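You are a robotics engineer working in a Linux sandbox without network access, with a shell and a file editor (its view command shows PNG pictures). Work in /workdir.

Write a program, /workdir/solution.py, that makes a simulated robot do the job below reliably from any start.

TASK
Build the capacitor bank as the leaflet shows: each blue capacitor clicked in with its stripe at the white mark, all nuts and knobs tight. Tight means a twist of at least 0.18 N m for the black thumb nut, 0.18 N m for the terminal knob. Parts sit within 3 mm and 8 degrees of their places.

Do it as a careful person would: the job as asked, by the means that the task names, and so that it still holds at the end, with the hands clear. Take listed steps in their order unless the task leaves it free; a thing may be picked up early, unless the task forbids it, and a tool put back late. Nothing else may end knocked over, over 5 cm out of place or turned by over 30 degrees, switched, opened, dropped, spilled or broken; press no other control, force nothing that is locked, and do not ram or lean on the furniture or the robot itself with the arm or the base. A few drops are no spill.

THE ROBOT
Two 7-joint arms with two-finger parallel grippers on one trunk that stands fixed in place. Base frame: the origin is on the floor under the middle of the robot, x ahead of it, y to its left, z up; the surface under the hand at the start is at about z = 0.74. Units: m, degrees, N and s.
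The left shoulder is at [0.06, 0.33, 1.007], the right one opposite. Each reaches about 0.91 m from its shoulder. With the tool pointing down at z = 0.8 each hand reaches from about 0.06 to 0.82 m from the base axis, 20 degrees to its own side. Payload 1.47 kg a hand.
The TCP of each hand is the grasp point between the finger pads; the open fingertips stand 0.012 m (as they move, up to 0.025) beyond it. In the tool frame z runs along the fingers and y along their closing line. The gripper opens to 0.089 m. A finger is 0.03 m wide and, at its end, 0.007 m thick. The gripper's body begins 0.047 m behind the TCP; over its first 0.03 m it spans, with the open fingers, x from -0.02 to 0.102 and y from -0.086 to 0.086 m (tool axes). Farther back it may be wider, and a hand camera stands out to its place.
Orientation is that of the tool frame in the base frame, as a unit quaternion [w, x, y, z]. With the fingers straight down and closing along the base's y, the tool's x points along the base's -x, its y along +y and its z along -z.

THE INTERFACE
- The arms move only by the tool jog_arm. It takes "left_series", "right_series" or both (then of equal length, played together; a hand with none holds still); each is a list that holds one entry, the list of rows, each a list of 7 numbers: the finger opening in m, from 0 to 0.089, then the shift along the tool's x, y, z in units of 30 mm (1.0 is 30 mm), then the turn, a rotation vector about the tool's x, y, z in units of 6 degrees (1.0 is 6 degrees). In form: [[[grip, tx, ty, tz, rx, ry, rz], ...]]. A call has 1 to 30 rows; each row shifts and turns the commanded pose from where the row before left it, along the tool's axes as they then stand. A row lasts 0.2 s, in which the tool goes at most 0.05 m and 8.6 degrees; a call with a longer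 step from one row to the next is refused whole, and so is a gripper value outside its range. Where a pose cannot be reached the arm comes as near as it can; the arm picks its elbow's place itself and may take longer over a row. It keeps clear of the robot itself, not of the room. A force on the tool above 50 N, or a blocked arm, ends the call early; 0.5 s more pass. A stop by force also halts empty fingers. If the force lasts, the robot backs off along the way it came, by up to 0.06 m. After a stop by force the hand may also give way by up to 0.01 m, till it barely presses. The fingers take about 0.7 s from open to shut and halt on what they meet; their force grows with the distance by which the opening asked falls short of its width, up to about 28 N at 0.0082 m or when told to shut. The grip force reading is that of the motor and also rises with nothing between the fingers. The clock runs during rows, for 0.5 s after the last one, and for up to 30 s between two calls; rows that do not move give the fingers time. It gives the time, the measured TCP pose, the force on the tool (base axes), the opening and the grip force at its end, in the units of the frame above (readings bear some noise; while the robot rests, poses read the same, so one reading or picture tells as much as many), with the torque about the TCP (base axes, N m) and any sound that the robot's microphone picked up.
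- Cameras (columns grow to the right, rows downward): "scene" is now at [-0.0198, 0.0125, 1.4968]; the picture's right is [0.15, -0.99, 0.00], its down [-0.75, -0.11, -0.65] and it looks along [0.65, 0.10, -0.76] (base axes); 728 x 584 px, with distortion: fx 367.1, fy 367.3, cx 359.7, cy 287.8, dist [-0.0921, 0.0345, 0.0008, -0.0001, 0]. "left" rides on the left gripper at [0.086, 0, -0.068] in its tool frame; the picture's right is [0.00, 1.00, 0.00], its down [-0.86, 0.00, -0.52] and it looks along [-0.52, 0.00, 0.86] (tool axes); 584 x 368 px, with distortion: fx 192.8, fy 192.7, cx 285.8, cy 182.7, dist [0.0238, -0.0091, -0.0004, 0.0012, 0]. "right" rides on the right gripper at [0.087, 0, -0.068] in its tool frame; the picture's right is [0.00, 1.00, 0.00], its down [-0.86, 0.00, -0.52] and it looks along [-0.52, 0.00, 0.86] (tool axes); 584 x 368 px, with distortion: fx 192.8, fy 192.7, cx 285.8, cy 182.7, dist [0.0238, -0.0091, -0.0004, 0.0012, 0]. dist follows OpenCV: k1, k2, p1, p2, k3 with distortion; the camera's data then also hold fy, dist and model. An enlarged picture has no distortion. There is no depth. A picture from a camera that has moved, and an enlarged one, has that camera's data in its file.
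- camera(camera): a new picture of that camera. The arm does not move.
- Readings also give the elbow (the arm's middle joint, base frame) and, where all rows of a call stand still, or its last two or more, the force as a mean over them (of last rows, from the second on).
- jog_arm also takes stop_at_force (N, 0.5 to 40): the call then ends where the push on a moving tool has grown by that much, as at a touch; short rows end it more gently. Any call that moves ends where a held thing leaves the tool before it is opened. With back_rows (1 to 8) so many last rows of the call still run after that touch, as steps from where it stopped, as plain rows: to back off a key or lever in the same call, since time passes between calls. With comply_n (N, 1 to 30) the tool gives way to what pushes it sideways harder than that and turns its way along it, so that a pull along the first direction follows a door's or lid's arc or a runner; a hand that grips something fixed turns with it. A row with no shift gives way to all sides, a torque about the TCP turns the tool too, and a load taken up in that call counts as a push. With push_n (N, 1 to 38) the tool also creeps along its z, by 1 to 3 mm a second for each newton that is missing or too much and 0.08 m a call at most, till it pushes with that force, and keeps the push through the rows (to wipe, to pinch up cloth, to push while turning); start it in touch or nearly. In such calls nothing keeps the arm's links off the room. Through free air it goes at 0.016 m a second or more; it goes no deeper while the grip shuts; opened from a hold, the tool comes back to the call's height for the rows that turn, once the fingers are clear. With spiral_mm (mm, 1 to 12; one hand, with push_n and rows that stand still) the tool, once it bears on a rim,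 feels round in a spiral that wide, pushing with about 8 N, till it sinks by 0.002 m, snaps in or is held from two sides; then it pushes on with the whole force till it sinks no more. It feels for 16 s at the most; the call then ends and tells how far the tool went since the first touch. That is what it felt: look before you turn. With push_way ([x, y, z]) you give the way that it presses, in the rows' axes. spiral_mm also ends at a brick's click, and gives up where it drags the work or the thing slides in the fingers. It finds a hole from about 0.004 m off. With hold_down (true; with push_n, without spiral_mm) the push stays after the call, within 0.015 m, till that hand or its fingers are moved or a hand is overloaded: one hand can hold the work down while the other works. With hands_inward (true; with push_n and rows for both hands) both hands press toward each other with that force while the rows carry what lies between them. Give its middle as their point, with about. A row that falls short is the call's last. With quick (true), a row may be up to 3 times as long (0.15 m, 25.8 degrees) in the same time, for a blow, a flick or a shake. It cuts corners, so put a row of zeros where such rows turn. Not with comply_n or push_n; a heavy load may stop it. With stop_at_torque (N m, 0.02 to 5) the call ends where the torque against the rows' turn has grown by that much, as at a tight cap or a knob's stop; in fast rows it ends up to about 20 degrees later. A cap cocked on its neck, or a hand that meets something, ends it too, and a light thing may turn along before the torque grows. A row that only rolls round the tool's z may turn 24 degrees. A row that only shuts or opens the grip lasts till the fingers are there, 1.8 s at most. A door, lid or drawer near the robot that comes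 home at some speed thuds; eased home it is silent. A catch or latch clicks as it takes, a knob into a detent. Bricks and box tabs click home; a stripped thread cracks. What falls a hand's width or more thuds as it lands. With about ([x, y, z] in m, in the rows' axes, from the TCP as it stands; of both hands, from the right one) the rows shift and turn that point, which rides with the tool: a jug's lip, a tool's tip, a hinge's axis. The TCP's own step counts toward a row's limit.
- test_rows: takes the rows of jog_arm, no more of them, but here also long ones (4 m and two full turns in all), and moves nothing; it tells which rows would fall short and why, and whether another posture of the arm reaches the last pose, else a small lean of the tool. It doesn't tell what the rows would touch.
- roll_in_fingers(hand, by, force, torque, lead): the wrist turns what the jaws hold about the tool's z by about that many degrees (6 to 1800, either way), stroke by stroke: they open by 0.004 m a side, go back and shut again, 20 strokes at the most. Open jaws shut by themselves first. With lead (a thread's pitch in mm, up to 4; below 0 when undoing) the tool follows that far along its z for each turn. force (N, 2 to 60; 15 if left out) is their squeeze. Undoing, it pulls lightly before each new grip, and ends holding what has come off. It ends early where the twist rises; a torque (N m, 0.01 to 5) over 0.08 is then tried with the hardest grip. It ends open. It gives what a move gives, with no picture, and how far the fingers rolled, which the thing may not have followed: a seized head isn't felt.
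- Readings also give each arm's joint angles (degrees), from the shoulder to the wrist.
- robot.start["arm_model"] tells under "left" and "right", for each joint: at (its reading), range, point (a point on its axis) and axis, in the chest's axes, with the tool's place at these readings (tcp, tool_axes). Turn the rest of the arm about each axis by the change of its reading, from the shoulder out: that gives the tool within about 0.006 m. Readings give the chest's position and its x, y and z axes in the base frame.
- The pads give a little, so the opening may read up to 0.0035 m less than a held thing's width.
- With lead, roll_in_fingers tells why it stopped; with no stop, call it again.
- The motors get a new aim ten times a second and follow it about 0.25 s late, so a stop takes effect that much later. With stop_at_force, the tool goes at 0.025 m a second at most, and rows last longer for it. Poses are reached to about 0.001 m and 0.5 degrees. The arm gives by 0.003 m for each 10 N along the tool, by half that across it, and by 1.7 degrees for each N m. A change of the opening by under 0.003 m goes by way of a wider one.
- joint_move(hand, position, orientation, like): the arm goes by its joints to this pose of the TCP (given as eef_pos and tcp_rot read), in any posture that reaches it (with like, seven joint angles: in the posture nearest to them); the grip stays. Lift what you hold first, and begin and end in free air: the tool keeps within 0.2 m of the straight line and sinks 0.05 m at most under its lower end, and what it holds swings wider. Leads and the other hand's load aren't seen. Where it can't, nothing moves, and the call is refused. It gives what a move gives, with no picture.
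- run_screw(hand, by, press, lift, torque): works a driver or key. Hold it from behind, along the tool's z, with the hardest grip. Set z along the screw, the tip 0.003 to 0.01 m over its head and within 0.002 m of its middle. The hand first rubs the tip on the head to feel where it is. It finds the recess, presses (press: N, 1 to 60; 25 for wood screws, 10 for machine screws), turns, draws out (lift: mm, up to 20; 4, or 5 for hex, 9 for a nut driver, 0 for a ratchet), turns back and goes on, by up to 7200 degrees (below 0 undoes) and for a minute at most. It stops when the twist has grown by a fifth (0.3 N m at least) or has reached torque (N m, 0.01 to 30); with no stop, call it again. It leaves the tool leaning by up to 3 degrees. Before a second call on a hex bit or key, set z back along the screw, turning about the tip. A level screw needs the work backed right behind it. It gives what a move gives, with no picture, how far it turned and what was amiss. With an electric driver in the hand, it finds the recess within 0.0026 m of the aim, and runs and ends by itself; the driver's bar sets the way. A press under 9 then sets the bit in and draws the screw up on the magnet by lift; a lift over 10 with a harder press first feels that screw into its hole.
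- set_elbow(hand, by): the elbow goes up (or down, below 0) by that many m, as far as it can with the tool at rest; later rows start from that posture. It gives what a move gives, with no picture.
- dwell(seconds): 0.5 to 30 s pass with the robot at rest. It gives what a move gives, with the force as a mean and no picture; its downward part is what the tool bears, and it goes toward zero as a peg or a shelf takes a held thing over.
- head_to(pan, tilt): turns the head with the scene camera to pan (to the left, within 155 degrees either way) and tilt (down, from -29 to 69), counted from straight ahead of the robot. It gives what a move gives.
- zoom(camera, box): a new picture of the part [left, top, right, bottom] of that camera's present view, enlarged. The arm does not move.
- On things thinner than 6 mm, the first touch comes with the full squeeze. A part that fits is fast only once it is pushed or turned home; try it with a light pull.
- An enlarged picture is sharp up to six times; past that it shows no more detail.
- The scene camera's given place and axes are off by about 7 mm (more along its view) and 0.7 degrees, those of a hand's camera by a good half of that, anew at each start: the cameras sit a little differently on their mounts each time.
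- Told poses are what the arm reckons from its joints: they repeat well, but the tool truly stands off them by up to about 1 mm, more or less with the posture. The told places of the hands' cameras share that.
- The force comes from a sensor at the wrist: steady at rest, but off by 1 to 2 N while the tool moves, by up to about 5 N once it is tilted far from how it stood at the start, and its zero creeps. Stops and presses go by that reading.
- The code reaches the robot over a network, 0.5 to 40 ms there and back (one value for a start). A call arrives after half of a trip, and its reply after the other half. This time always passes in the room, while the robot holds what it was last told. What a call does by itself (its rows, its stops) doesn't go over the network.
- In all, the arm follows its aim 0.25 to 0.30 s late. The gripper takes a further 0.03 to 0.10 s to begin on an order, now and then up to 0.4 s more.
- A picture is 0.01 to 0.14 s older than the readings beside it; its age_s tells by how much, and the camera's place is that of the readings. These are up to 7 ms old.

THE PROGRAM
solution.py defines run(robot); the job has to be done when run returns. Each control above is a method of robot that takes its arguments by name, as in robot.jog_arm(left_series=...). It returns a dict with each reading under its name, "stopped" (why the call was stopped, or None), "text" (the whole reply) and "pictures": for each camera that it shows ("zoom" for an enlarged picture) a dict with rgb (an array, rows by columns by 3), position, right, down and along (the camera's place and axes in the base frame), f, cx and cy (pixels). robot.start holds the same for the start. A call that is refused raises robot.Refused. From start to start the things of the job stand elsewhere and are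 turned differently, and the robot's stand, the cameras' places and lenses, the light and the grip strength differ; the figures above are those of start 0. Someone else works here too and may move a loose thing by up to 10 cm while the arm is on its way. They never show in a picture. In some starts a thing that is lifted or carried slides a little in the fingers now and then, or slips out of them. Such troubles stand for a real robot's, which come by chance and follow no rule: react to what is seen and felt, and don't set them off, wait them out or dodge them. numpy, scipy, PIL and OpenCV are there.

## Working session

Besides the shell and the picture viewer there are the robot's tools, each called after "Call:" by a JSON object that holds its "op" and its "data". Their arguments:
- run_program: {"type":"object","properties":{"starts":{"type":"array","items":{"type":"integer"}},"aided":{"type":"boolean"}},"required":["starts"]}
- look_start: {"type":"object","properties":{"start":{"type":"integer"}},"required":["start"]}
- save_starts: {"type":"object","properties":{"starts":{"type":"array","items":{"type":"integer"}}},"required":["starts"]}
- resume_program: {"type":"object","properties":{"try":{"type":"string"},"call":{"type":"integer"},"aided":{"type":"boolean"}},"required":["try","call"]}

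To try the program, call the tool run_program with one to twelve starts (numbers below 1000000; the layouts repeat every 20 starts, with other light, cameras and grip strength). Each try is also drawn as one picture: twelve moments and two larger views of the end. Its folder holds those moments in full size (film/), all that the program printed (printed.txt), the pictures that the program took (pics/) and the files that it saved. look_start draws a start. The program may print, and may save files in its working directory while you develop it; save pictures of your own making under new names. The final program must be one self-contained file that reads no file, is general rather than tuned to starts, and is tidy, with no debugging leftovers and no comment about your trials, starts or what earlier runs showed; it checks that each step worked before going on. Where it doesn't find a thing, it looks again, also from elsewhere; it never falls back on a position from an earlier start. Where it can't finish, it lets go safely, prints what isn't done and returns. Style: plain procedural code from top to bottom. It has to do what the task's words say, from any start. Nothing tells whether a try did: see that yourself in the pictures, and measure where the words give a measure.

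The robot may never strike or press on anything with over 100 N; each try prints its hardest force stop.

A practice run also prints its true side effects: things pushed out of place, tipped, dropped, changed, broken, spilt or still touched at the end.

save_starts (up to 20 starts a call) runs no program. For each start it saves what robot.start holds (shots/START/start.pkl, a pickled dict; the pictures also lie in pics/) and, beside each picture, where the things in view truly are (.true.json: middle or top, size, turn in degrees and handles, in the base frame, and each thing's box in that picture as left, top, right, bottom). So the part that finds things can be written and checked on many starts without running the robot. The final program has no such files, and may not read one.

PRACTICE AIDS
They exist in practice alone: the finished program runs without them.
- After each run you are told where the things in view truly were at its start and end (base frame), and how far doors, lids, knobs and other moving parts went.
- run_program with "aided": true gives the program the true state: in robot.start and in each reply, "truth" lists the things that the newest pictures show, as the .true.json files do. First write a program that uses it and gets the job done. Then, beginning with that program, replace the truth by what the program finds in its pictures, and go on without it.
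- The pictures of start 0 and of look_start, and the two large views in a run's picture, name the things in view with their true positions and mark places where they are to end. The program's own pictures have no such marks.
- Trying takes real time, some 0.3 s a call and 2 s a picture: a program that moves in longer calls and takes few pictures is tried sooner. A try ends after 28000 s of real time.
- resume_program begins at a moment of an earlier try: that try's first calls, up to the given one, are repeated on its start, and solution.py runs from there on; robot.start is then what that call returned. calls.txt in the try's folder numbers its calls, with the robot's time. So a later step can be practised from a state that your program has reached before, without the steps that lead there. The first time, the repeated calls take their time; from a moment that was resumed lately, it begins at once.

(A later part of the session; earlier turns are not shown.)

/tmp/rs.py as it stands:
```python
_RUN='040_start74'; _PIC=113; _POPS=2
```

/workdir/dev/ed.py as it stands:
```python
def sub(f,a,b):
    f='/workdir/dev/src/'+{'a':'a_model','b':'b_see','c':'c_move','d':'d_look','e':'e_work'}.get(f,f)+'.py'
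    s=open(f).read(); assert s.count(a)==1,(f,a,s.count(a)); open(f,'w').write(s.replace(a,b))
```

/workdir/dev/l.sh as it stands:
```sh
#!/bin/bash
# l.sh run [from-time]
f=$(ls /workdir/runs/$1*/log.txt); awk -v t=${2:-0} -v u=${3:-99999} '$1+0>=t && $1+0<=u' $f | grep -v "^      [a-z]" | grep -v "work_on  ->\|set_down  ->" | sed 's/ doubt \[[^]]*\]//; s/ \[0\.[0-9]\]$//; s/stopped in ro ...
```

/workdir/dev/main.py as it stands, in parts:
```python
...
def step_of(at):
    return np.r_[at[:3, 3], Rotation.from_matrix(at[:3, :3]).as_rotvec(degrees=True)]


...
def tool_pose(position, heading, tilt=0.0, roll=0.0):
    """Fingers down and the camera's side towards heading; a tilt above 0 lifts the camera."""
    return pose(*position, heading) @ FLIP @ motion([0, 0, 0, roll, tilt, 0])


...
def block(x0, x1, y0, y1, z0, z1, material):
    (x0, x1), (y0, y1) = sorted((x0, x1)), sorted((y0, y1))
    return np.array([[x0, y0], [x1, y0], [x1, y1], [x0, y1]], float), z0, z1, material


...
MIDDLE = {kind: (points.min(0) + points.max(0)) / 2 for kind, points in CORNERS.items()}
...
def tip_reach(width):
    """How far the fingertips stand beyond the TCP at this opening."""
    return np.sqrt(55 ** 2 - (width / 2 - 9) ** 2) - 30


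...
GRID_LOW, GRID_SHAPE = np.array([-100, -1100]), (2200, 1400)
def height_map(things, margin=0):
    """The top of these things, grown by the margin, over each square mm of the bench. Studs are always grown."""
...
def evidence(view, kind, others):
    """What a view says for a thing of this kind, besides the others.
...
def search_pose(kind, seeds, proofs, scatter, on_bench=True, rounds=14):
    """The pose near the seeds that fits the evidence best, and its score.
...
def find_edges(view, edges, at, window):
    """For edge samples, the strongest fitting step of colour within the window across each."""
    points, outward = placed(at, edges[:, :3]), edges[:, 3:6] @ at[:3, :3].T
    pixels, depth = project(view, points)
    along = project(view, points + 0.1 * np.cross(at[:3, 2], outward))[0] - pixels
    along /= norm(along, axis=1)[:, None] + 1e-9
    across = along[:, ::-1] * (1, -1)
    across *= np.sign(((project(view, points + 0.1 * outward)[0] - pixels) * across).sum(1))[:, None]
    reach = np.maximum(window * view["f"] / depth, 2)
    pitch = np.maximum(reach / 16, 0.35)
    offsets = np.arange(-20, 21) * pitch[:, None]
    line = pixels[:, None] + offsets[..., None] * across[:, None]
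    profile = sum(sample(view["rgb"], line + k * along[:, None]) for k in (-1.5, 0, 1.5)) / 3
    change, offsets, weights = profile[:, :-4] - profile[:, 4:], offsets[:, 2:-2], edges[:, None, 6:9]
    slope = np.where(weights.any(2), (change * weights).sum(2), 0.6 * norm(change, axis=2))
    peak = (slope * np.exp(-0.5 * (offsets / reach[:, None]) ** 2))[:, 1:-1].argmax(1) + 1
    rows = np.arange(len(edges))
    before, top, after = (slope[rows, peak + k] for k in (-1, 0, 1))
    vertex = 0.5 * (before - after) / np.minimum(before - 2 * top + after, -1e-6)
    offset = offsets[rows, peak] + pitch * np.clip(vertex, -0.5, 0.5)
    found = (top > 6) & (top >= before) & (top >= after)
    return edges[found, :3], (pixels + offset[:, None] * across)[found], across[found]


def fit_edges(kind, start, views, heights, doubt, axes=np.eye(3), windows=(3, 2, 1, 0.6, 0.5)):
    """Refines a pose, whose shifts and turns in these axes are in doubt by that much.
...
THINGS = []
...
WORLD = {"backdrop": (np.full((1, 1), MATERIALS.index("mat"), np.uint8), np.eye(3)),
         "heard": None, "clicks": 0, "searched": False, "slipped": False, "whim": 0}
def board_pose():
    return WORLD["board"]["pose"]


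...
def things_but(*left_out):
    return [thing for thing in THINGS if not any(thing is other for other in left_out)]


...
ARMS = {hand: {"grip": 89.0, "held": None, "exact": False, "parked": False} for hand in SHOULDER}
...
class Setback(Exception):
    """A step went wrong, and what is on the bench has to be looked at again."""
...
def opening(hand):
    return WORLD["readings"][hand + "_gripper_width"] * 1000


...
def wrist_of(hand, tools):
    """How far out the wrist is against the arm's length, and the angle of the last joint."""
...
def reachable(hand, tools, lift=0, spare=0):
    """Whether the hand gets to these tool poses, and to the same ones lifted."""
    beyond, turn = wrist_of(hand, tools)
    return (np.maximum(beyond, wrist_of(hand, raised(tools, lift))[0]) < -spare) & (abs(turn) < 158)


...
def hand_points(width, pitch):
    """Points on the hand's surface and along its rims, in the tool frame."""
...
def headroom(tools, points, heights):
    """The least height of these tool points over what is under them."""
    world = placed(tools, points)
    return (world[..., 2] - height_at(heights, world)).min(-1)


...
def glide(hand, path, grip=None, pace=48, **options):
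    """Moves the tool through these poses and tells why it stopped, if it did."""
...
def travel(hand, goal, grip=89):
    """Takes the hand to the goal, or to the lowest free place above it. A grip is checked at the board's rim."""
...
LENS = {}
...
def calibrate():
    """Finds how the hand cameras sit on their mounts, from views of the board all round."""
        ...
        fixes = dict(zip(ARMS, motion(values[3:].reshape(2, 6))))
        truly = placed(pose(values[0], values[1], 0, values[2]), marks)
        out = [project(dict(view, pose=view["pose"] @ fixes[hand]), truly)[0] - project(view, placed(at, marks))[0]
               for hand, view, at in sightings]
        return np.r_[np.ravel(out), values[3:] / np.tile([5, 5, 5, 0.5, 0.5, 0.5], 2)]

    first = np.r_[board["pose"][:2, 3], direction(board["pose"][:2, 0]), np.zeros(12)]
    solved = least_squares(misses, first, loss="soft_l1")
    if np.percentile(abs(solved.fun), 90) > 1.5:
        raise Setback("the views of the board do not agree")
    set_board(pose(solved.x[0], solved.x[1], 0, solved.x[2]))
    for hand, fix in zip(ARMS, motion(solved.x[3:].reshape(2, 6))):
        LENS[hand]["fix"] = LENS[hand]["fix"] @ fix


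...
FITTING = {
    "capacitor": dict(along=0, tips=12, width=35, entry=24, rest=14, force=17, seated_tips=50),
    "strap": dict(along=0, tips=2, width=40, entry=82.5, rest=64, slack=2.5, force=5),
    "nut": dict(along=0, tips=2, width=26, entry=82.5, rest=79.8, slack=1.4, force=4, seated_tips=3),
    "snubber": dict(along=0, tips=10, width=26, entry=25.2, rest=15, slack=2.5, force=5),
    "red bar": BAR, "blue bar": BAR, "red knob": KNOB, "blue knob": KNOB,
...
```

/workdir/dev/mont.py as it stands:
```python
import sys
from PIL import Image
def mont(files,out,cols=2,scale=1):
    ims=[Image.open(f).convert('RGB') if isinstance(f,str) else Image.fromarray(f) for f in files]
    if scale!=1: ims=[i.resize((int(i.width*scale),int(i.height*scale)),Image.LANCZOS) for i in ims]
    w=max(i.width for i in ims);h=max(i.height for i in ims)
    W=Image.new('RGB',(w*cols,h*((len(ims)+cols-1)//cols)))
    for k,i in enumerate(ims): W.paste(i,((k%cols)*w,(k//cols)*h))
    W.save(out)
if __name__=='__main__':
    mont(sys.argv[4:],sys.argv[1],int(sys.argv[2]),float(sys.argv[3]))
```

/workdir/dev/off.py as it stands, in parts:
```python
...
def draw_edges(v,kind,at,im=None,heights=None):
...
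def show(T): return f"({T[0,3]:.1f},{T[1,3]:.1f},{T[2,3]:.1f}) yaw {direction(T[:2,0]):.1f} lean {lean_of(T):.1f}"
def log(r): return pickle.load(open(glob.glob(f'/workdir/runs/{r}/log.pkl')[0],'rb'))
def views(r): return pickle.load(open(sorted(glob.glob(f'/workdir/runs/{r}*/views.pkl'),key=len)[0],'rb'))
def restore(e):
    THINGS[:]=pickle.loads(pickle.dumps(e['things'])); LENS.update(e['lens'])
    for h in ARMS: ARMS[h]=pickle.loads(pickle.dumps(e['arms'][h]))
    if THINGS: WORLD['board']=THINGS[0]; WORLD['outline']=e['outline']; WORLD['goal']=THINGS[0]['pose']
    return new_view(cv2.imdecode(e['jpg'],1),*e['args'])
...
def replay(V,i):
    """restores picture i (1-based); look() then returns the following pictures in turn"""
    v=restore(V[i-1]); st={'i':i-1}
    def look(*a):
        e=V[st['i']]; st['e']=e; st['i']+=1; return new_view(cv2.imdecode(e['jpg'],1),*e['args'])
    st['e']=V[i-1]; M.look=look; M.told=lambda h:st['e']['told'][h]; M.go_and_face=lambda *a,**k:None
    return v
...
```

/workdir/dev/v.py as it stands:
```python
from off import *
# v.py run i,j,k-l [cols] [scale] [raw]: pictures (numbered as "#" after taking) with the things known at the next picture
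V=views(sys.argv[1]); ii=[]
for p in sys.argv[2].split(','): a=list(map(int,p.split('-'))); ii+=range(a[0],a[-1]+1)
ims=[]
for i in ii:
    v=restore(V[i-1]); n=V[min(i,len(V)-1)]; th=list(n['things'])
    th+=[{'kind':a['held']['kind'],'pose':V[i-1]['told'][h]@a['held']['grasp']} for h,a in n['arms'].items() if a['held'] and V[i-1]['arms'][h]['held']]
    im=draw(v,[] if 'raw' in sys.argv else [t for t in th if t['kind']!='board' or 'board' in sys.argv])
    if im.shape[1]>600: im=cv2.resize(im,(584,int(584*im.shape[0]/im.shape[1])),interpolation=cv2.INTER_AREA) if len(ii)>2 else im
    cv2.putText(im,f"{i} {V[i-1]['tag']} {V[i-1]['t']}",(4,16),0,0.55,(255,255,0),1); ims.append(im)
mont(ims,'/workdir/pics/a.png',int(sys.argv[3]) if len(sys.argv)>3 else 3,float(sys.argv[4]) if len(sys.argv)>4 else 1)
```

```bash
cd /workdir/dev; ./l.sh 049_start112 | grep "calibrate\|measure_held" | cut -c1-170 | head -24; python3 v.py 049_start112 38,50,54,101 2 1.4 board
```

```text
   73.8 #  9 calibrate  -> None {'left': [3.69, -4.76, 2.88, -0.52, 0.12, 0.06], 'right': [-3.18, -0.27, 8.02, -0.24, -0.46, 0.25]}(647.5,-7.8,0|-93.4,0) [1.4]
  165.3 # 17 measure_held left 2 -> True [-1.7, 0, 37.3, -0.1, 0.2, 0.0]best 0.72
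  198.1 # 23 measure_held left 2 -> True [-2.6, -0, 36.2, -0.1, -0.1, 0.9]best 0.72
  225.9 # 29 measure_held left 2 -> True [-0.9, 0, 36, 0.1, -0, -180.0]best 0.74
  258.5 # 37 measure_held left 2 -> True [-0.2, -0, 36.8, 0, 0.1, -179.9]best 0.69
  288.2 # 41 measure_held left 2 -> True [-0.1, 0, 36.7, -0.2, 0.3, -0.0]best 0.74
  338.3 # 49 measure_held left 2 -> True [-2.8, 0, 37.5, -0, 0, -0.1]best 0.67
  360.0 # 53 measure_held left 2 -> True [-1.1, 0, 36.4, -0.1, -0, -0.1]best 0.68
  381.9 # 57 measure_held left 2 -> True [-0.2, 0, 36.5, -0.1, 0.1, -0.1]best 0.70
  426.8 # 65 measure_held left 2 -> True [-2.4, 0, 36.6, -0, 0.2, -0.0]best 0.68
  444.4 # 71 measure_held left 2 -> True [-2.5, -0, 25.6, 0, -0.2, 0.2]best 0.66
  487.1 # 80 measure_held right 1 -> True [0.1, -0, 26.2, 0, -0, 0.0]best 0.90
  703.0 # 92 measure_held right 1 -> True [0.1, -0.2, 26.9, -0, 0.1, -60.1]best 0.83
  890.0 #100 measure_held left 2 -> True [59.1, -0, 26.4, 0.3, -0.2, 179.9]best 0.55
  917.2 #104 measure_held left 2 -> True [59.3, 0, 26.9, -0.7, 0.1, 179.7]best 0.55
  956.3 #110 measure_held right 2 -> True [57, -0, 26.6, 1.3, 0, -179.9]best 0.77
  990.1 #116 measure_held right 2 -> True [-2.9, -0, 34.7, 0, -0.1, 180.0]best 0.75
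 1032.2 #124 measure_held right 1 -> True [-0.1, -0.1, 32.4, -0.8, -0.2, -140.1]best 0.72
 1210.7 #132 measure_held right 1 -> True [-0.3, -0, 31.9, 0.1, -0.5, -0.0]best 0.67
```

View /workdir/pics/a.png

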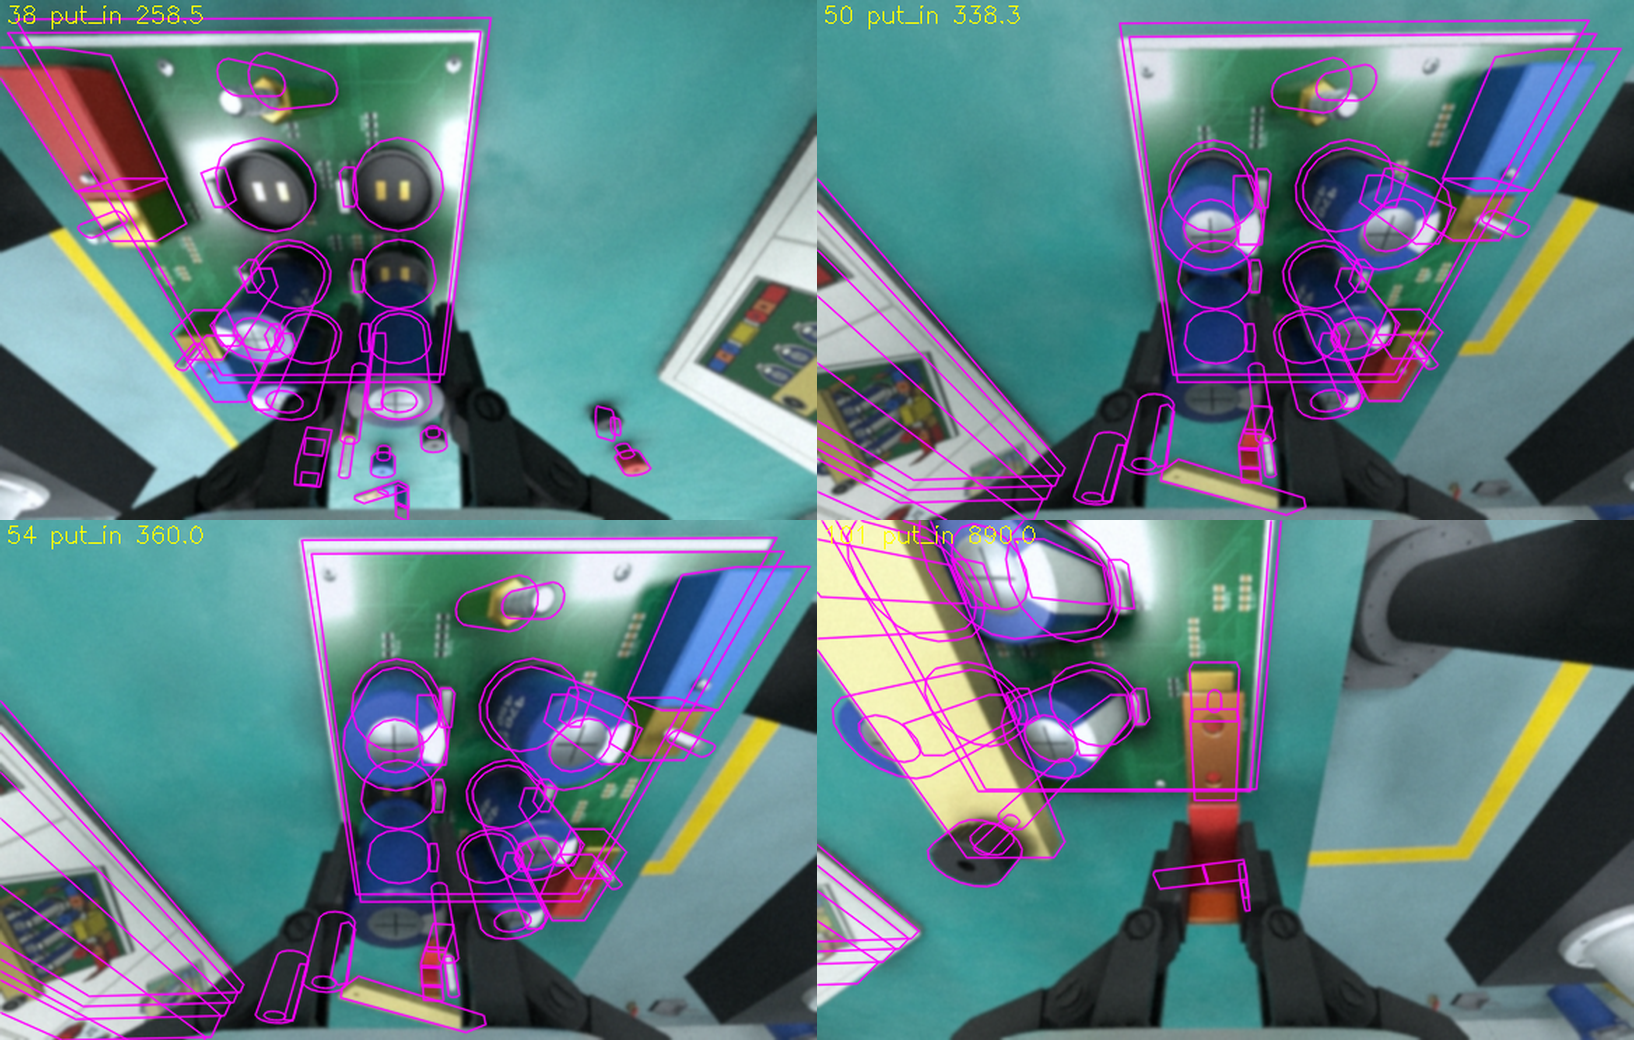

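```bash
cd /workdir/dev; cat off.py; cat t20.py; cat > t23.py <<'E'
from off import *
for run in sys.argv[1:]:
    V=views(run); last={}
    print(run)
    for i,v in enumerate(V):
        for h in ARMS:
            s=np.round(step_of(v['lens'][h]['fix']),2).tolist()
            if s!=last.get(h): last[h]=s; print('  ',i+1,h,s)
E
python3 t23.py 049_start112 | head -30
```

```text
import sys,pickle,glob,cv2,numpy as np,time,types
sys.path.insert(0,'/workdir/dev')
from mont import mont
np.set_printoptions(precision=2,suppress=True,linewidth=200)
src=''.join(open(f).read() for f in sorted(glob.glob('/workdir/dev/src/*.py')))
open('/workdir/dev/main.py','w').write(src)
import main as M
from main import *
def cam_of(pic): return frame(np.column_stack([pic['right'],pic['down'],pic['along']]),np.array(pic['position'])*1e3-BENCH)
def view_of(pic,cover=()): return new_view(pic['rgb'],cam_of(pic),pic['f'],(pic['cx'],pic['cy']),cover)
PAL=np.array([(0,0,255),(255,0,0),(255,140,0),(255,255,0),(200,170,60),(120,0,160),(255,255,255),(0,0,0),(0,160,0),(0,90,90),(0,0,0)],float)
def classes(v):
    f=v['fits'][:-1].copy(); f[4]*=0.9; f[7]=0
    return np.clip(PAL[f.argmax(0)]*f.max(0)[...,None],0,255).astype(np.uint8)
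def gainpic(p,m): 
    g=p['gain'][MATERIALS.index(m)]; return np.clip(np.dstack([-g,g,0*g])*255,0,255).astype(np.uint8)
def draw(v,things,im=None,col=(255,0,255)):
    im=np.clip(v['rgb'],0,255).astype(np.uint8).copy() if im is None else im
    for h in hulls_of(things):
        p,d=project(v,h)
        if d.min()>8: cv2.polylines(im,[cv2.convexHull((p*16).round().astype(np.int32))],True,col,1,cv2.LINE_AA,4)
    return im
def draw_edges(v,kind,at,im=None,heights=None):
    im=np.clip(v['rgb'],0,255).astype(np.uint8).copy() if im is None else im
    E=EDGES[kind]; P=placed(at,E[:,:3]); O=E[:,3:6]@at[:3,:3].T
    ok=(((v['pose'][:3,3]-P)*O).sum(1)*E[:,9]>=0)&in_sight(v,P,height_map([]) if heights is None else heights)
    for u in project(v,P[ok])[0]: cv2.circle(im,(int(u[0]*16),int(u[1]*16)),20,(255,0,255),-1,cv2.LINE_AA,4)
    if ok.any():
        p,t,a=find_edges(v,E[ok],at,0.5); u,d=project(v,placed(at,p))
        for q,m,z in zip(u,((t-u)*a).sum(1),d):
            if abs(m)<2*max(.15*v['f']/z,.45): cv2.circle(im,(int(q[0]*16),int(q[1]*16)),20,(0,255,0),-1,cv2.LINE_AA,4)
    return im
def show(T): return f"({T[0,3]:.1f},{T[1,3]:.1f},{T[2,3]:.1f}) yaw {direction(T[:2,0]):.1f} lean {lean_of(T):.1f}"
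def log(r): return pickle.load(open(glob.glob(f'/workdir/runs/{r}/log.pkl')[0],'rb'))
def views(r): return pickle.load(open(sorted(glob.glob(f'/workdir/runs/{r}*/views.pkl'),key=len)[0],'rb'))
def restore(e):
    THINGS[:]=pickle.loads(pickle.dumps(e['things'])); LENS.update(e['lens'])
    for h in ARMS: ARMS[h]=pickle.loads(pickle.dumps(e['arms'][h]))
    if THINGS: WORLD['board']=THINGS[0]; WORLD['outline']=e['outline']; WORLD['goal']=THINGS[0]['pose']
    return new_view(cv2.imdecode(e['jpg'],1),*e['args'])
FITS=[]
def verbose():
    f,s,ag=M.fit_edges,M.search_pose,M.agreement
    def g(k,st,vs,*a,**kw):
        r=f(k,st,vs,*a,**kw); print('  fit',k,show(st),'->',show(r[0]),f'{r[1]:.2f}'); FITS.append((k,r[0],vs,a[0],r[1])); return r
    def h(k,st,ps,*a,**kw):
        r=s(k,st,ps,*a,**kw); print('  search',k,show(r[0]),f'{r[1]:.2f}',ag(k,r[0][None],ps)[0]*1e3); return r
    M.fit_edges,M.search_pose=g,h
def replay(V,i):
    """restores picture i (1-based); look() then returns the following pictures in turn"""
    v=restore(V[i-1]); st={'i':i-1}
    def look(*a):
        e=V[st['i']]; st['e']=e; st['i']+=1; return new_view(cv2.imdecode(e['jpg'],1),*e['args'])
    st['e']=V[i-1]; M.look=look; M.told=lambda h:st['e']['told'][h]; M.go_and_face=lambda *a,**k:None
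    return v
def central(v,kind=None): return min([t for t in THINGS if t['kind'] in STOCK and kind in (None,t['kind'])],key=lambda t:norm(project(v,[middle_of(t)])[0][0]-(292,184)))
def fitpics(): return [draw_edges(v,k,at,None,h) for k,at,vs,h,s in FITS for v in vs]

WORLD.update(slipped=False,whim=0,heard=None,clicks=0,readings={h+'_joint angles':[0]*7 for h in ARMS})
from off import *
import sys
for run in sys.argv[1:]:
    V=views(run); print(run); S=[]
    for i,e in enumerate(V[:12]):
        if e['tag']!='calibrate': continue
        v=restore(e); h=min(ARMS,key=lambda h:norm(e['told'][h][:3,3]-v['pose'][:3,3]))
        b=WORLD['board']['pose']
        rough,_=search_pose("board",[b]*4,[evidence(v,"board",[])],(15,15,0,0,0,3))
        at,share,d=fit_edges("board",rough,[v],height_map([{"kind":"board","pose":rough}]),(5,5,8,1,1,2),windows=(5,3,2,1,0.6,0.5))
        print(i+1,h,show(e['told'][h]),'|',show(at),f'{share:.2f}',d)
049_start112
   1 left [0.0, 0.0, 0.0, 0.0, 0.0, 0.0]
   1 right [0.0, 0.0, 0.0, 0.0, 0.0, 0.0]
   10 left [3.69, -4.76, 2.88, -0.52, 0.12, 0.06]
   10 right [-3.18, -0.27, 8.02, -0.24, -0.46, 0.25]
   18 left [2.61, -4.76, 2.88, -0.52, 0.12, 0.06]
   24 left [2.58, -4.76, 2.88, -0.52, 0.12, 0.06]
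   30 left [1.27, -4.76, 2.88, -0.52, 0.12, 0.06]
   38 left [1.24, -4.76, 2.88, -0.52, 0.12, 0.06]
   42 left [2.79, -4.76, 2.88, -0.52, 0.12, 0.06]
   50 left [2.62, -4.76, 2.88, -0.52, 0.12, 0.06]
   54 left [2.2, -4.76, 2.88, -0.52, 0.12, 0.06]
   58 left [3.07, -4.76, 2.88, -0.52, 0.12, 0.06]
   66 left [2.73, -4.76, 2.88, -0.52, 0.12, 0.06]
   72 left [2.92, -4.76, 2.88, -0.52, 0.12, 0.06]
   81 right [-3.01, -0.27, 8.02, -0.24, -0.46, 0.25]
   93 right [-3.26, -0.27, 8.02, -0.24, -0.46, 0.25]
   101 left [2.31, -4.76, 2.88, -0.52, 0.12, 0.06]
   105 left [2.44, -4.76, 2.88, -0.52, 0.12, 0.06]
   111 right [-2.58, -0.27, 8.02, -0.24, -0.46, 0.25]
   117 right [-2.7, -0.27, 8.02, -0.24, -0.46, 0.25]
   125 right [-3.16, -0.27, 8.02, -0.24, -0.46, 0.25]
   133 right [-2.85, -0.27, 8.02, -0.24, -0.46, 0.25]
```

```bash
cd /workdir/dev; python3 t20.py 049_start112 049_start117 | cut -c1-170; cat > t24.py <<'E'
from off import *
V=views(sys.argv[1])
for i in map(int,sys.argv[2].split(',')):
    v=restore(V[i-1]); b=board_pose()
    h=min(ARMS,key=lambda h:norm(V[i-1]['told'][h][:3,3]-v['pose'][:3,3]))
    for doubt in ((4,4,0.7,.1,.1,1.5),(4,4,4,.1,.1,1.5),(4,4,4,1,1,1.5)):
        at,s,d=max((fit_edges('board',b,[v],height_map(THINGS),doubt,windows=w) for w in ((2,1,.6,.5),(5,4,3,2,1.4,1,.6,.5))),key=lambda f:f[1])
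        print(i,h,show(at),f'{s:.2f}',d)
E
python3 t24.py 049_start112 38,50,54,101
```

```text
049_start112
2 left (617.2,-116.2,152.3) yaw -164.8 lean 160.0 | (651.8,-10.1,3.5) yaw -93.4 lean 0.7 0.38 [0.46 0.48 0.56 0.27 0.24 0.18]
3 left (564.1,-46.9,164.7) yaw -74.7 lean 179.7 | (652.3,-5.2,2.8) yaw -93.6 lean 0.4 0.49 [0.25 0.33 0.52 0.24 0.27 0.13]
4 left (639.6,89.0,165.6) yaw 15.4 lean 179.9 | (645.7,-5.0,2.3) yaw -93.4 lean 0.5 0.54 [0.21 0.33 0.48 0.23 0.29 0.12]
5 left (721.7,79.7,152.5) yaw 105.4 lean 159.8 | (645.8,-10.8,2.7) yaw -94.0 lean 1.0 0.38 [0.21 0.44 0.38 0.25 0.3  0.16]
6 right (719.8,-89.2,152.0) yaw -106.0 lean 160.0 | (640.3,-13.1,4.1) yaw -92.8 lean 0.3 0.76 [0.14 0.28 0.25 0.13 0.19 0.1 ]
7 right (624.9,-107.7,164.4) yaw -16.6 lean 179.8 | (649.9,-13.4,5.7) yaw -92.9 lean 0.2 0.74 [0.12 0.22 0.32 0.18 0.21 0.09]
8 right (562.1,25.5,164.7) yaw 73.2 lean 179.9 | (653.6,-3.6,7.5) yaw -92.9 lean 0.2 0.67 [0.17 0.19 0.36 0.18 0.21 0.09]
9 right (622.1,105.0,152.2) yaw 164.0 lean 159.9 | (642.9,-1.5,4.5) yaw -92.9 lean 0.3 0.73 [0.29 0.33 0.38 0.17 0.15 0.11]
049_start117
2 left (539.9,-134.9,152.9) yaw -169.7 lean 160.0 | (594.9,-21.1,3.0) yaw -94.6 lean 0.5 0.63 [0.38 0.38 0.42 0.18 0.17 0.13]
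3 left (503.6,-53.3,163.7) yaw -78.3 lean 179.6 | (602.1,-24.7,5.8) yaw -94.7 lean 0.2 0.70 [0.2  0.22 0.39 0.18 0.22 0.09]
4 left (596.4,70.5,164.0) yaw 11.8 lean 179.8 | (605.5,-19.7,5.3) yaw -94.6 lean 0.1 0.65 [0.15 0.22 0.35 0.19 0.24 0.1 ]
5 left (685.8,61.5,152.1) yaw 102.3 lean 159.9 | (599.7,-14.7,3.5) yaw -94.8 lean 0.5 0.69 [0.16 0.29 0.26 0.13 0.2  0.11]
6 right (684.5,-48.7,164.4) yaw -124.9 lean 179.9 | (601.0,-18.2,-6.7) yaw -94.5 lean 0.8 0.64 [0.17 0.28 0.53 0.35 0.43 0.13]
7 right (587.9,-113.7,164.6) yaw -14.9 lean 179.7 | (593.3,-18.9,-7.3) yaw -94.5 lean 0.3 0.68 [0.2  0.34 0.56 0.33 0.37 0.13]
8 right (504.8,17.0,164.7) yaw 75.3 lean 179.8 | (596.5,-25.0,-7.5) yaw -94.4 lean 0.5 0.63 [0.3  0.33 0.63 0.21 0.31 0.13]
9 right (609.9,69.9,165.4) yaw 164.7 lean 179.7 | (602.1,-23.1,-7.1) yaw -94.5 lean 0.9 0.62 [0.31 0.37 0.69 0.26 0.31 0.12]
11 left (540.4,-135.0,152.7) yaw -169.8 lean 160.0 | (594.8,-20.9,2.7) yaw -94.6 lean 0.4 0.65 [0.38 0.36 0.41 0.18 0.16 0.14]
12 left (503.9,-53.7,164.1) yaw -78.2 lean 179.8 | (601.8,-24.9,6.0) yaw -94.7 lean 0.2 0.66 [0.21 0.22 0.4  0.18 0.22 0.1 ]
38 left (571.4,-12.2,-0.4) yaw -93.4 lean 0.0 0.35 [0.21 0.2  0.43 0.1  0.1  0.14]
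38 left (571.1,-12.6,-1.5) yaw -93.4 lean 0.0 0.50 [0.18 0.14 0.25 0.1  0.09 0.12]
38 left (571.1,-12.7,-1.7) yaw -93.4 lean 0.2 0.53 [0.21 0.16 0.53 0.4  0.3  0.13]
50 left (572.6,-8.2,-0.4) yaw -93.7 lean 0.0 0.26 [0.3  0.21 0.51 0.1  0.1  0.19]
50 left (572.0,-7.8,-2.8) yaw -93.7 lean 0.0 0.44 [0.23 0.28 0.52 0.1  0.1  0.17]
50 left (572.3,-7.9,-2.0) yaw -93.7 lean 0.6 0.48 [0.44 0.38 0.82 0.37 0.51 0.24]
54 left (572.7,-7.7,-0.5) yaw -93.7 lean 0.0 0.35 [0.26 0.14 0.42 0.1  0.1  0.14]
54 left (572.5,-7.5,-2.1) yaw -93.6 lean 0.0 0.37 [0.33 0.24 0.59 0.1  0.1  0.17]
54 left (572.9,-7.4,-1.5) yaw -93.8 lean 0.7 0.46 [0.35 0.36 0.62 0.42 0.48 0.29]
101 left (572.5,-7.8,-0.1) yaw -93.5 lean 0.0 0.35 [0.37 0.32 0.68 0.1  0.1  0.34]
101 left (573.4,-7.5,-2.6) yaw -93.3 lean 0.0 0.42 [0.64 0.43 1.34 0.1  0.1  0.39]
101 left (573.1,-7.6,-1.9) yaw -93.4 lean 0.2 0.45 [0.62 0.46 1.58 0.84 0.94 0.36]
```

```bash
cd /workdir/dev; cat > t25.py <<'E'
import glob,re,numpy as np
rows=[]
for f in sorted(glob.glob('/workdir/runs/0[34]*/log.txt')):
    L=open(f).read().splitlines(); hand=None; S={'left':[],'right':[]}
    for a,b in zip(L,L[1:]):
        m=re.search(r'measure_held (left|right) \d -> True',a); n=re.search(r'sight_board view.*share ([\d.]+)',b)
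        if m and n: S[m[1]].append(float(n[1]))
    for h,s in S.items():
        if len(s)>2: rows.append((np.median(s),min(s),len(s),h,f.split('/')[3]))
rows.sort(); print(len(rows))
for r in rows[:12]: print(r)
print(np.percentile([r[0] for r in rows],[5,25,50,75,95]))
E
python3 t25.py; cat > t26.py <<'E'
from off import *
V=views(sys.argv[1]); ims=[]
for i in map(int,sys.argv[2].split(',')):
    v=restore(V[i-1]); b=board_pose()
    if V[i-1]['tag']=='calibrate': b,_=search_pose("board",[b]*4,[evidence(v,"board",[])],(15,15,0,0,0,3)); THINGS[:]=[{'kind':'board','pose':b}]
    at,s,d=fit_edges('board',b,[v],height_map(THINGS),(4,4,4,1,1,1.5),windows=(5,4,3,2,1.4,1,.6,.5))
    big=dict(v,rgb=cv2.resize(v['rgb'],None,fx=1,fy=1))
    ims.append(draw_edges(v,'board',at,None,height_map(THINGS)))
mont(ims,'/workdir/pics/a.png',2,1.5)
E
python3 t26.py 049_start112 2,5,38,54
```

```text
96
(np.float64(0.41500000000000004), 0.1, 12, 'left', '049_start112')
(np.float64(0.495), 0.44, 6, 'right', '031_start12')
(np.float64(0.5), 0.48, 5, 'right', '039_start47')
(np.float64(0.52), 0.46, 7, 'left', '034_start56')
(np.float64(0.54), 0.37, 10, 'left', '034_start58')
(np.float64(0.54), 0.48, 9, 'left', '048_start107')
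(np.float64(0.57), 0.56, 6, 'left', '040_start68')
(np.float64(0.575), 0.49, 14, 'right', '049_start119')
(np.float64(0.58), 0.47, 9, 'left', '040_start71')
(np.float64(0.58), 0.48, 9, 'left', '048_start104')
(np.float64(0.595), 0.4, 8, 'left', '033_start17')
(np.float64(0.6), 0.47, 7, 'right', '048_start103')
[0.54    0.62    0.665   0.69    0.73125]
```

View /workdir/pics/a.png

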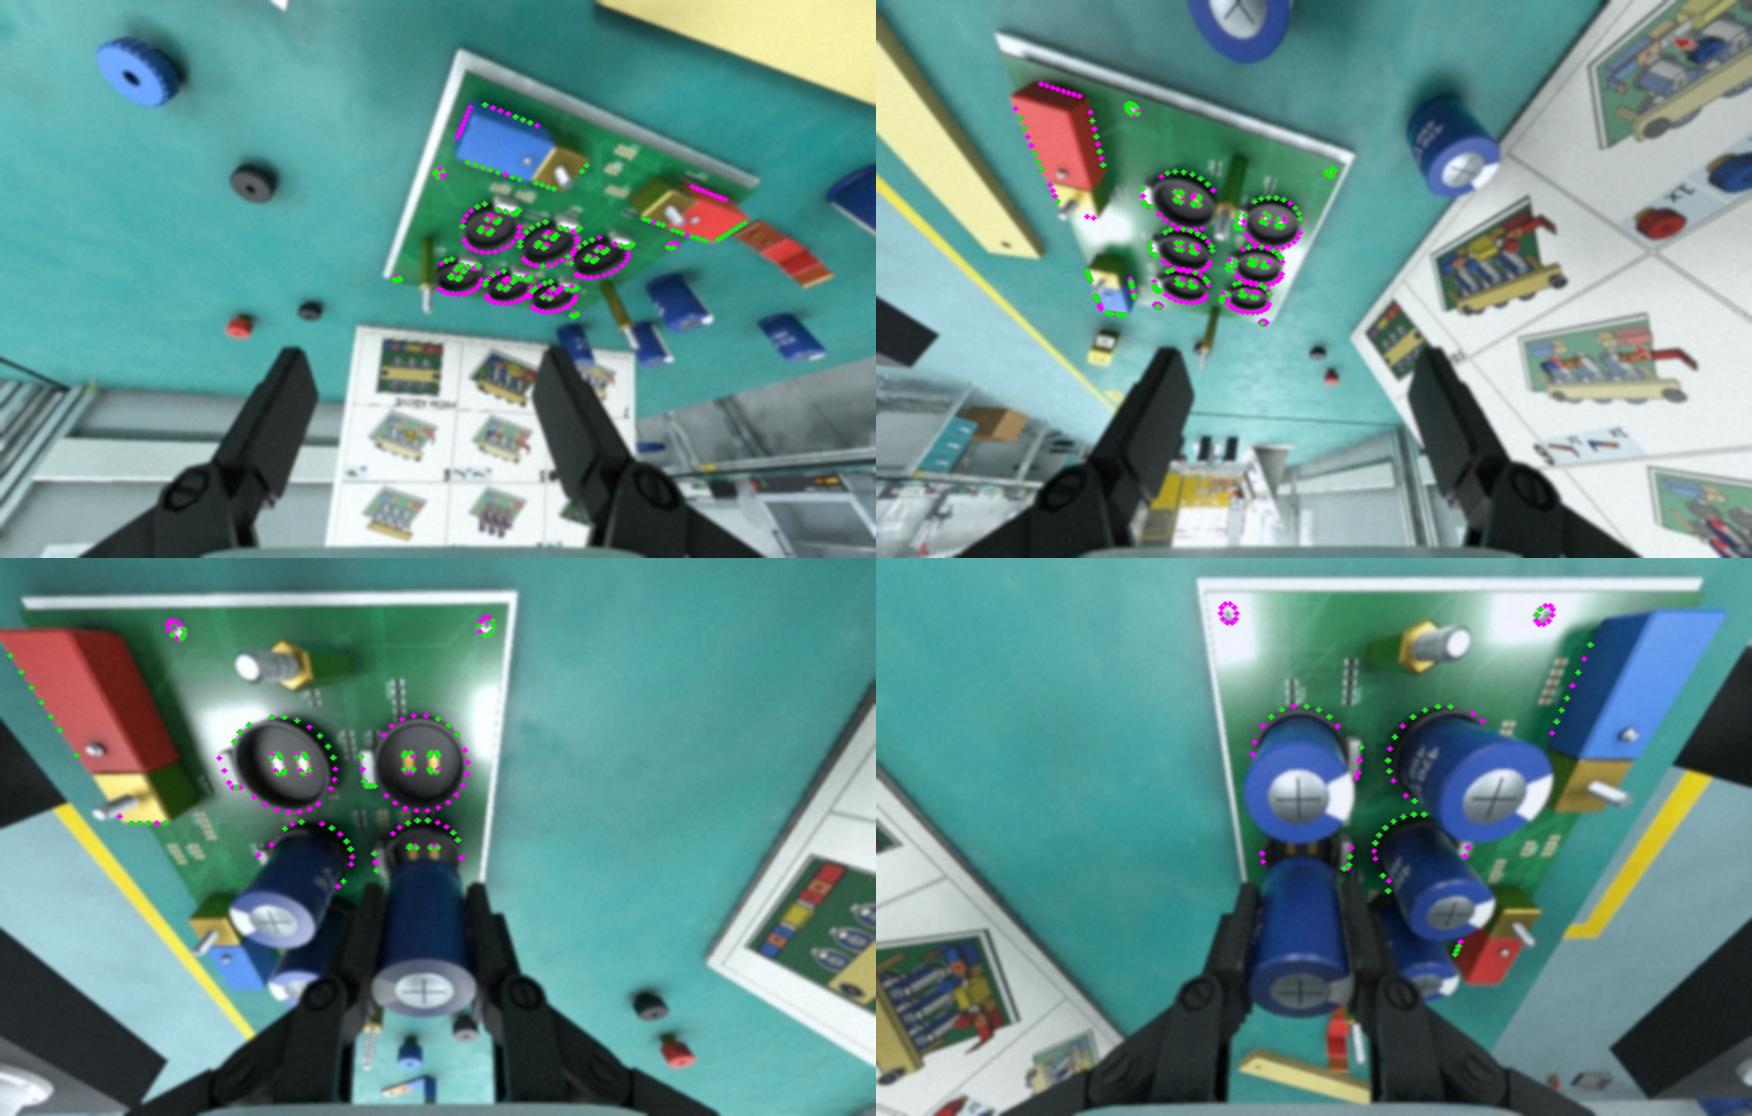

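```bash
cd /workdir/dev; cat > t27.py <<'E'
from off import *
import inspect as I
src=I.getsource(M.find_edges)
def variant(g):
    s=src.replace("    change, offsets, weights =",f"    profile = profile ** {g} / ({g} * (profile.mean(1)[:, None] + 5) ** ({g} - 1))\n    change, offsets, weights =")
    exec(s,M.__dict__)
for run in sys.argv[1:]:
    V=views(run); out={}
    for i,e in enumerate(V):
        if e['tag'] not in ('put_in','calibrate','measure_held'): continue
        v=restore(e); b=board_pose(); h=min(ARMS,key=lambda h:norm(e['told'][h][:3,3]-v['pose'][:3,3]))
        if e['tag']=='calibrate': b,_=search_pose("board",[b]*4,[evidence(v,"board",[])],(15,15,0,0,0,3)); THINGS[:]=[{'kind':'board','pose':b}]
        H=height_map(THINGS); r=[]
        for g in (1,1.5,2.2):
            variant(g)
            if e['tag']=='measure_held':
                v['open'][:]=1; held=V[i+1]['arms'][h]['held']
                if not held: break
                t=e['told'][h]; r.append(M.fit_edges(held['kind'],t@held['grasp'],[v],np.zeros(GRID_SHAPE,np.int16),np.array([1.5,1,3,.2,1.5,1.5]),t[:3,:3],(2,1,.6,.6))[1])
            else: r.append(M.fit_edges('board',b,[v],H,(4,4,4,1,1,1.5),windows=(5,4,3,2,1.4,1,.6,.5))[1])
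        else: out.setdefault((h,e['tag']),[]).append(r)
    print(run,' '.join(f"{k[0][0]}-{k[1][:3]} {np.mean(r,0)}" for k,r in sorted(out.items())))
E
for r in 049_start112 031_start12 048_start107 049_start119 049_start110 049_start115 049_start118 048_start104; do python3 t27.py $r & done; wait; nproc
```

```text
048_start104 l-cal [0.61 0.65 0.7 ] l-mea [0.75 0.75 0.76] l-put [0.57 0.64 0.63] r-cal [0.7  0.74 0.74] r-mea [0.7  0.71 0.72] r-put [0.68 0.68 0.59]
049_start110 l-cal [0.71 0.75 0.74] l-mea [0.83 0.83 0.82] l-put [0.69 0.7  0.63] r-cal [0.73 0.73 0.75] r-mea [0.74 0.69 0.69] r-put [0.63 0.64 0.59]
049_start119 l-cal [0.61 0.63 0.71] r-cal [0.62 0.67 0.71] r-mea [0.74 0.75 0.73] r-put [0.6  0.62 0.59]
048_start107 l-cal [0.51 0.64 0.67] l-mea [0.73 0.74 0.73] l-put [0.58 0.59 0.62] r-cal [0.67 0.73 0.73] r-mea [0.74 0.72 0.74] r-put [0.69 0.65 0.6 ]
031_start12 l-cal [0.65 0.7  0.75] l-mea [0.77 0.78 0.76] l-put [0.65 0.69 0.65] r-cal [0.57 0.64 0.7 ] r-mea [0.68 0.71 0.71] r-put [0.61 0.6  0.56]
049_start118 l-cal [0.68 0.73 0.75] l-mea [0.79 0.79 0.77] l-put [0.68 0.67 0.61] r-cal [0.66 0.7  0.71] r-mea [0.7  0.73 0.73] r-put [0.69 0.6  0.61]
049_start115 l-cal [0.64 0.69 0.73] l-mea [0.77 0.76 0.75] l-put [0.64 0.64 0.61] r-cal [0.74 0.76 0.76] r-mea [0.72 0.76 0.75] r-put [0.71 0.68 0.68]
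049_start112 l-cal [0.46 0.59 0.64] l-mea [0.66 0.68 0.7 ] l-put [0.51 0.53 0.5 ] r-cal [0.74 0.76 0.76] r-mea [0.77 0.75 0.8 ] r-put [0.66 0.66 0.6 ]
2
```

```bash
cd /workdir/dev; cat > t28.py <<'E'
from off import *
import inspect as I
src=I.getsource(M.find_edges); cal=I.getsource(M.calibrate)
def variant(g):
    exec(src.replace("    change, offsets, weights =",f"    profile = profile ** {g} / ({g} * (profile.mean(1)[:, None] + 5) ** ({g} - 1))\n    change, offsets, weights ="),M.__dict__)
exec(cal.replace('    if np.percentile','    WORLD["res"]=np.percentile(abs(solved.fun), 90); WORLD["n"]=len(sightings)\n    if 0 and np.percentile'),M.__dict__)
ALL=[]
for run in sys.argv[1:]:
    V=views(run); line=run; row=[]
    for g in (1,1.6,2.2):
        variant(g); replay(V,2); 
        for h in ARMS: LENS[h]=dict(LENS[h],fix=np.eye(4))
        M.calibrate(); fix={h:LENS[h]['fix'].copy() for h in ARMS}; res=WORLD['res']; out=[]; side=[]
        for i,e in enumerate(V):
            if e['tag'] not in ('put_in','measure_held'): continue
            v=restore(e); b=board_pose(); h=min(ARMS,key=lambda h:norm(e['told'][h][:3,3]-v['pose'][:3,3]))
            v['pose']=v['pose']@inv(e['lens'][h]['fix'])@fix[h]
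            if e['tag']=='put_in':
                H=height_map(THINGS)
                z=M.fit_edges('board',b,[v],H,(4,4,4,.1,.1,1.5),windows=(5,4,3,2,1.4,1,.6,.5))[0][2,3]
                s=max(M.fit_edges('board',b,[v],H,(4,4,.7,.1,.1,1.5),windows=w)[1] for w in ((2,1,.6,.5),(5,4,3,2,1.4,1,.6,.5)))
                out.append((z,s))
        out=np.array(out); row.append([res,np.median(out[:,0]),np.median(abs(out[:,0])),out[:,1].mean(),out[:,1].min()])
        line+=f" | {np.array(row[-1])}"
    print(line,flush=True); ALL.append(row)
print(np.mean(ALL,0))
E
(python3 t28.py 049_start112 031_start12 048_start107 049_start119 049_start117 &  python3 t28.py 049_start110 049_start115 049_start118 048_start104 048_start105; wait)
```

```text
049_start110 | [ 0.54 -0.03  0.29  0.68  0.53] | [0.52 0.02 0.26 0.68 0.55] | [0.53 0.19 0.41 0.64 0.53]
049_start112 | [ 0.48 -1.26  1.26  0.5   0.3 ] | [1.02 0.12 0.23 0.59 0.4 ] | [1.02 0.54 0.54 0.56 0.46]
049_start115 | [0.65 0.01 0.24 0.7  0.56] | [0.63 0.28 0.34 0.66 0.51] | [0.64 0.42 0.54 0.65 0.51]
031_start12 | [ 0.9  -0.04  0.55  0.61  0.46] | [0.88 0.3  0.58 0.61 0.51] | [0.87 0.71 0.75 0.61 0.46]
048_start107 | [ 1.08 -0.29  0.3   0.62  0.46] | [ 1.08 -0.12  0.24  0.63  0.49] | [1.07 0.12 0.17 0.61 0.42]
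049_start118 | [ 0.35 -0.16  0.31  0.66  0.5 ] | [ 0.31 -0.06  0.23  0.66  0.53] | [0.35 0.05 0.26 0.62 0.47]
048_start104 | [ 1.33 -0.07  0.21  0.62  0.47] | [ 1.31 -0.01  0.28  0.63  0.49] | [1.28 0.24 0.45 0.59 0.44]
049_start119 | [ 0.53 -0.56  0.56  0.61  0.51] | [ 0.49 -0.32  0.32  0.64  0.44] | [ 0.53 -0.08  0.29  0.62  0.49]
048_start105 | [ 1.28 -0.08  0.55  0.7   0.56] | [ 1.29 -0.02  0.55  0.66  0.51] | [1.32 0.16 0.79 0.63 0.49]
[[ 0.83 -0.07  0.32  0.67  0.52]
 [ 0.81  0.04  0.33  0.66  0.52]
 [ 0.82  0.21  0.49  0.62  0.49]]
049_start117 | [ 1.68 -0.42  0.42  0.65  0.47] | [ 1.64 -0.36  0.42  0.67  0.56] | [1.64 0.02 0.3  0.65 0.51]
[[ 0.93 -0.51  0.62  0.6   0.44]
 [ 1.02 -0.08  0.36  0.63  0.48]
 [ 1.03  0.26  0.41  0.61  0.47]]
```

```bash
cd /workdir/dev; cat > e_.py <<'E'
from ed import sub
sub('b','''    change, offsets, weights = profile[:, :-4]''','''    # Blur mixes light, not pixel values, so that bright things look too large until the gamma is eased.
    profile = profile ** 1.6 / (1.6 * (profile.mean(1)[:, None] + 5) ** 0.6)
    change, offsets, weights = profile[:, :-4]''')
sub('d','if share > 0.45:\n                sightings','if share > 0.4:\n                sightings')
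sub('d','np.percentile(abs(solved.fun), 90) > 1.5','np.percentile(abs(solved.fun), 90) > 2.5')
sub('d','''    for pitch in (0, 5, -5):
        for side, slide in itertools.product((0, 2.5, -2.5), (0, 3, 6, 9, 12, 15, 18, -3, -6)):''','''    slides = *np.arange(0, 2 * MIDDLE[kind][2] - FITTING[kind]["tips"], 3), -3, -6
    for pitch in (0, 5, -5):
        for side, slide in itertools.product((0, 2.5, -2.5), slides):''')
sub('e','''            glide(hand, [arm["aim"]])
            raise Setback(f"the {kind} sits badly''','''            held["askew"] = True
            glide(hand, [arm["aim"]])
            raise Setback(f"the {kind} sits badly''')
sub('e','''    """Slides the board over the mat by an empty cup and its mark."""
    now, filled = board_pose(), [tuple(thing["seat"][:2, 3]) for thing in THINGS if "seat" in thing]
    grips = [tool_pose((x, y - 2.3, 16 + tip_reach(47.6)), spin)
             for x, y in CUPS if (x, y) not in filled for spin in (0, 180)]
    heights = height_map(things_but(WORLD["board"]), 2)
    options = [(3 * abs(grip[0, 3]) + abs(grip[1, 3]) + 0.1 * abs(wrist_of(hand, now @ grip)[1]), hand, grip)
               for hand in ARMS for grip in grips if reachable(hand, np.array([now, goal]) @ grip, 80).all()
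               and headroom(np.array([now, goal]) @ grip, hand_points(58, 4), heights).min() > 0]
    if not options:
        raise Setback("the board is out of reach")
    _, hand, grip = min(options, key=lambda option: option[0])
    travel(hand, now @ grip, 58)
''','''    """Slides the board over the mat by an empty cup and its mark, or else by a terminal block."""
    now, filled = board_pose(), [tuple(thing["seat"][:2, 3]) for thing in THINGS if "seat" in thing]
    holds = [(x, y - 2.3, 16, 47.6) for x, y in CUPS if (x, y) not in filled] + [(x, -67, 22, 24) for x in (-72, 72)]
    heights, options = height_map(things_but(WORLD["board"]), 2), []
    for hand, (x, y, tips, width), spin in itertools.product(ARMS, holds, (0, 180)):
        grip = tool_pose((x, y, tips + tip_reach(width)), spin)
        ends = np.array([now, goal]) @ grip
        if reachable(hand, ends, 80).all() and headroom(ends[0], hand_points(round(width + 10), 4), heights) > 0:
            options.append((3 * abs(x) + abs(y) + 0.1 * abs(wrist_of(hand, ends[0])[1]), hand, grip, width))
    if not options:
        WORLD["goal"] = now
        raise Setback("the board can't be slid")
    _, hand, grip, width = min(options, key=lambda option: option[0])
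    travel(hand, now @ grip, width + 10)
''')
sub('e','''        if abs(opening(hand) - 47) < 4:''','''        if abs(opening(hand) - width) < 4:''')
sub('e','''    glide(hand, [ARMS[hand]["aim"]], 56)''','''    glide(hand, [ARMS[hand]["aim"]], width + 8)''')
E
PYTHONPATH=. python3 e_.py; cat rs.sh resume.py
```

```text
#!/bin/bash
# rs.sh RUN PIC [inject.py]: builds a resuming solution; prints the call number
cd /workdir/dev; r=$(basename /workdir/runs/$1*); echo "_RUN='$r'; _PIC=$2; _POPS=${POPS:-0}" > /tmp/rs.py; ./mk.sh harness.py $3 resume.py /tmp/rs.py
t=$(python3 -c "import pickle;print(pickle.load(open('/workdir/runs/$r/views.pkl','rb'))[$2-1]['t'])"); echo $r time $t; grep " $t s" /workdir/runs/$r/calls.txt


# ================= resume from a saved view =================
def get_bearings():
    V=pickle.load(open(f'/workdir/runs/{_RUN}/views.pkl','rb'))
    def restore(e):
        THINGS[:]=e['things']; LENS.update(e['lens'])
        if THINGS: WORLD['board']=THINGS[0]
        return _new_view(cv2.imdecode(e['jpg'],1),*e['args'])
    v=restore([e for e in V if e['tag']=='get_bearings'][-1]); find_bench(v); discover([v]); recheck(v)
    if all_there(): note_backdrop(v)
    restore(V[_PIC-1]); WORLD['slipped']=True; WORLD['clicks']=len(seated('capacitor'))-_POPS; WORLD['goal']=WORLD['board']['pose']
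    for h in ARMS: ARMS[h]['grip']=opening(h)
_run1=run
def run(robot):
    robot.start['pictures']=pickle.load(open('/workdir/shots/0/start.pkl','rb'))['pictures']; _run1(robot)
```

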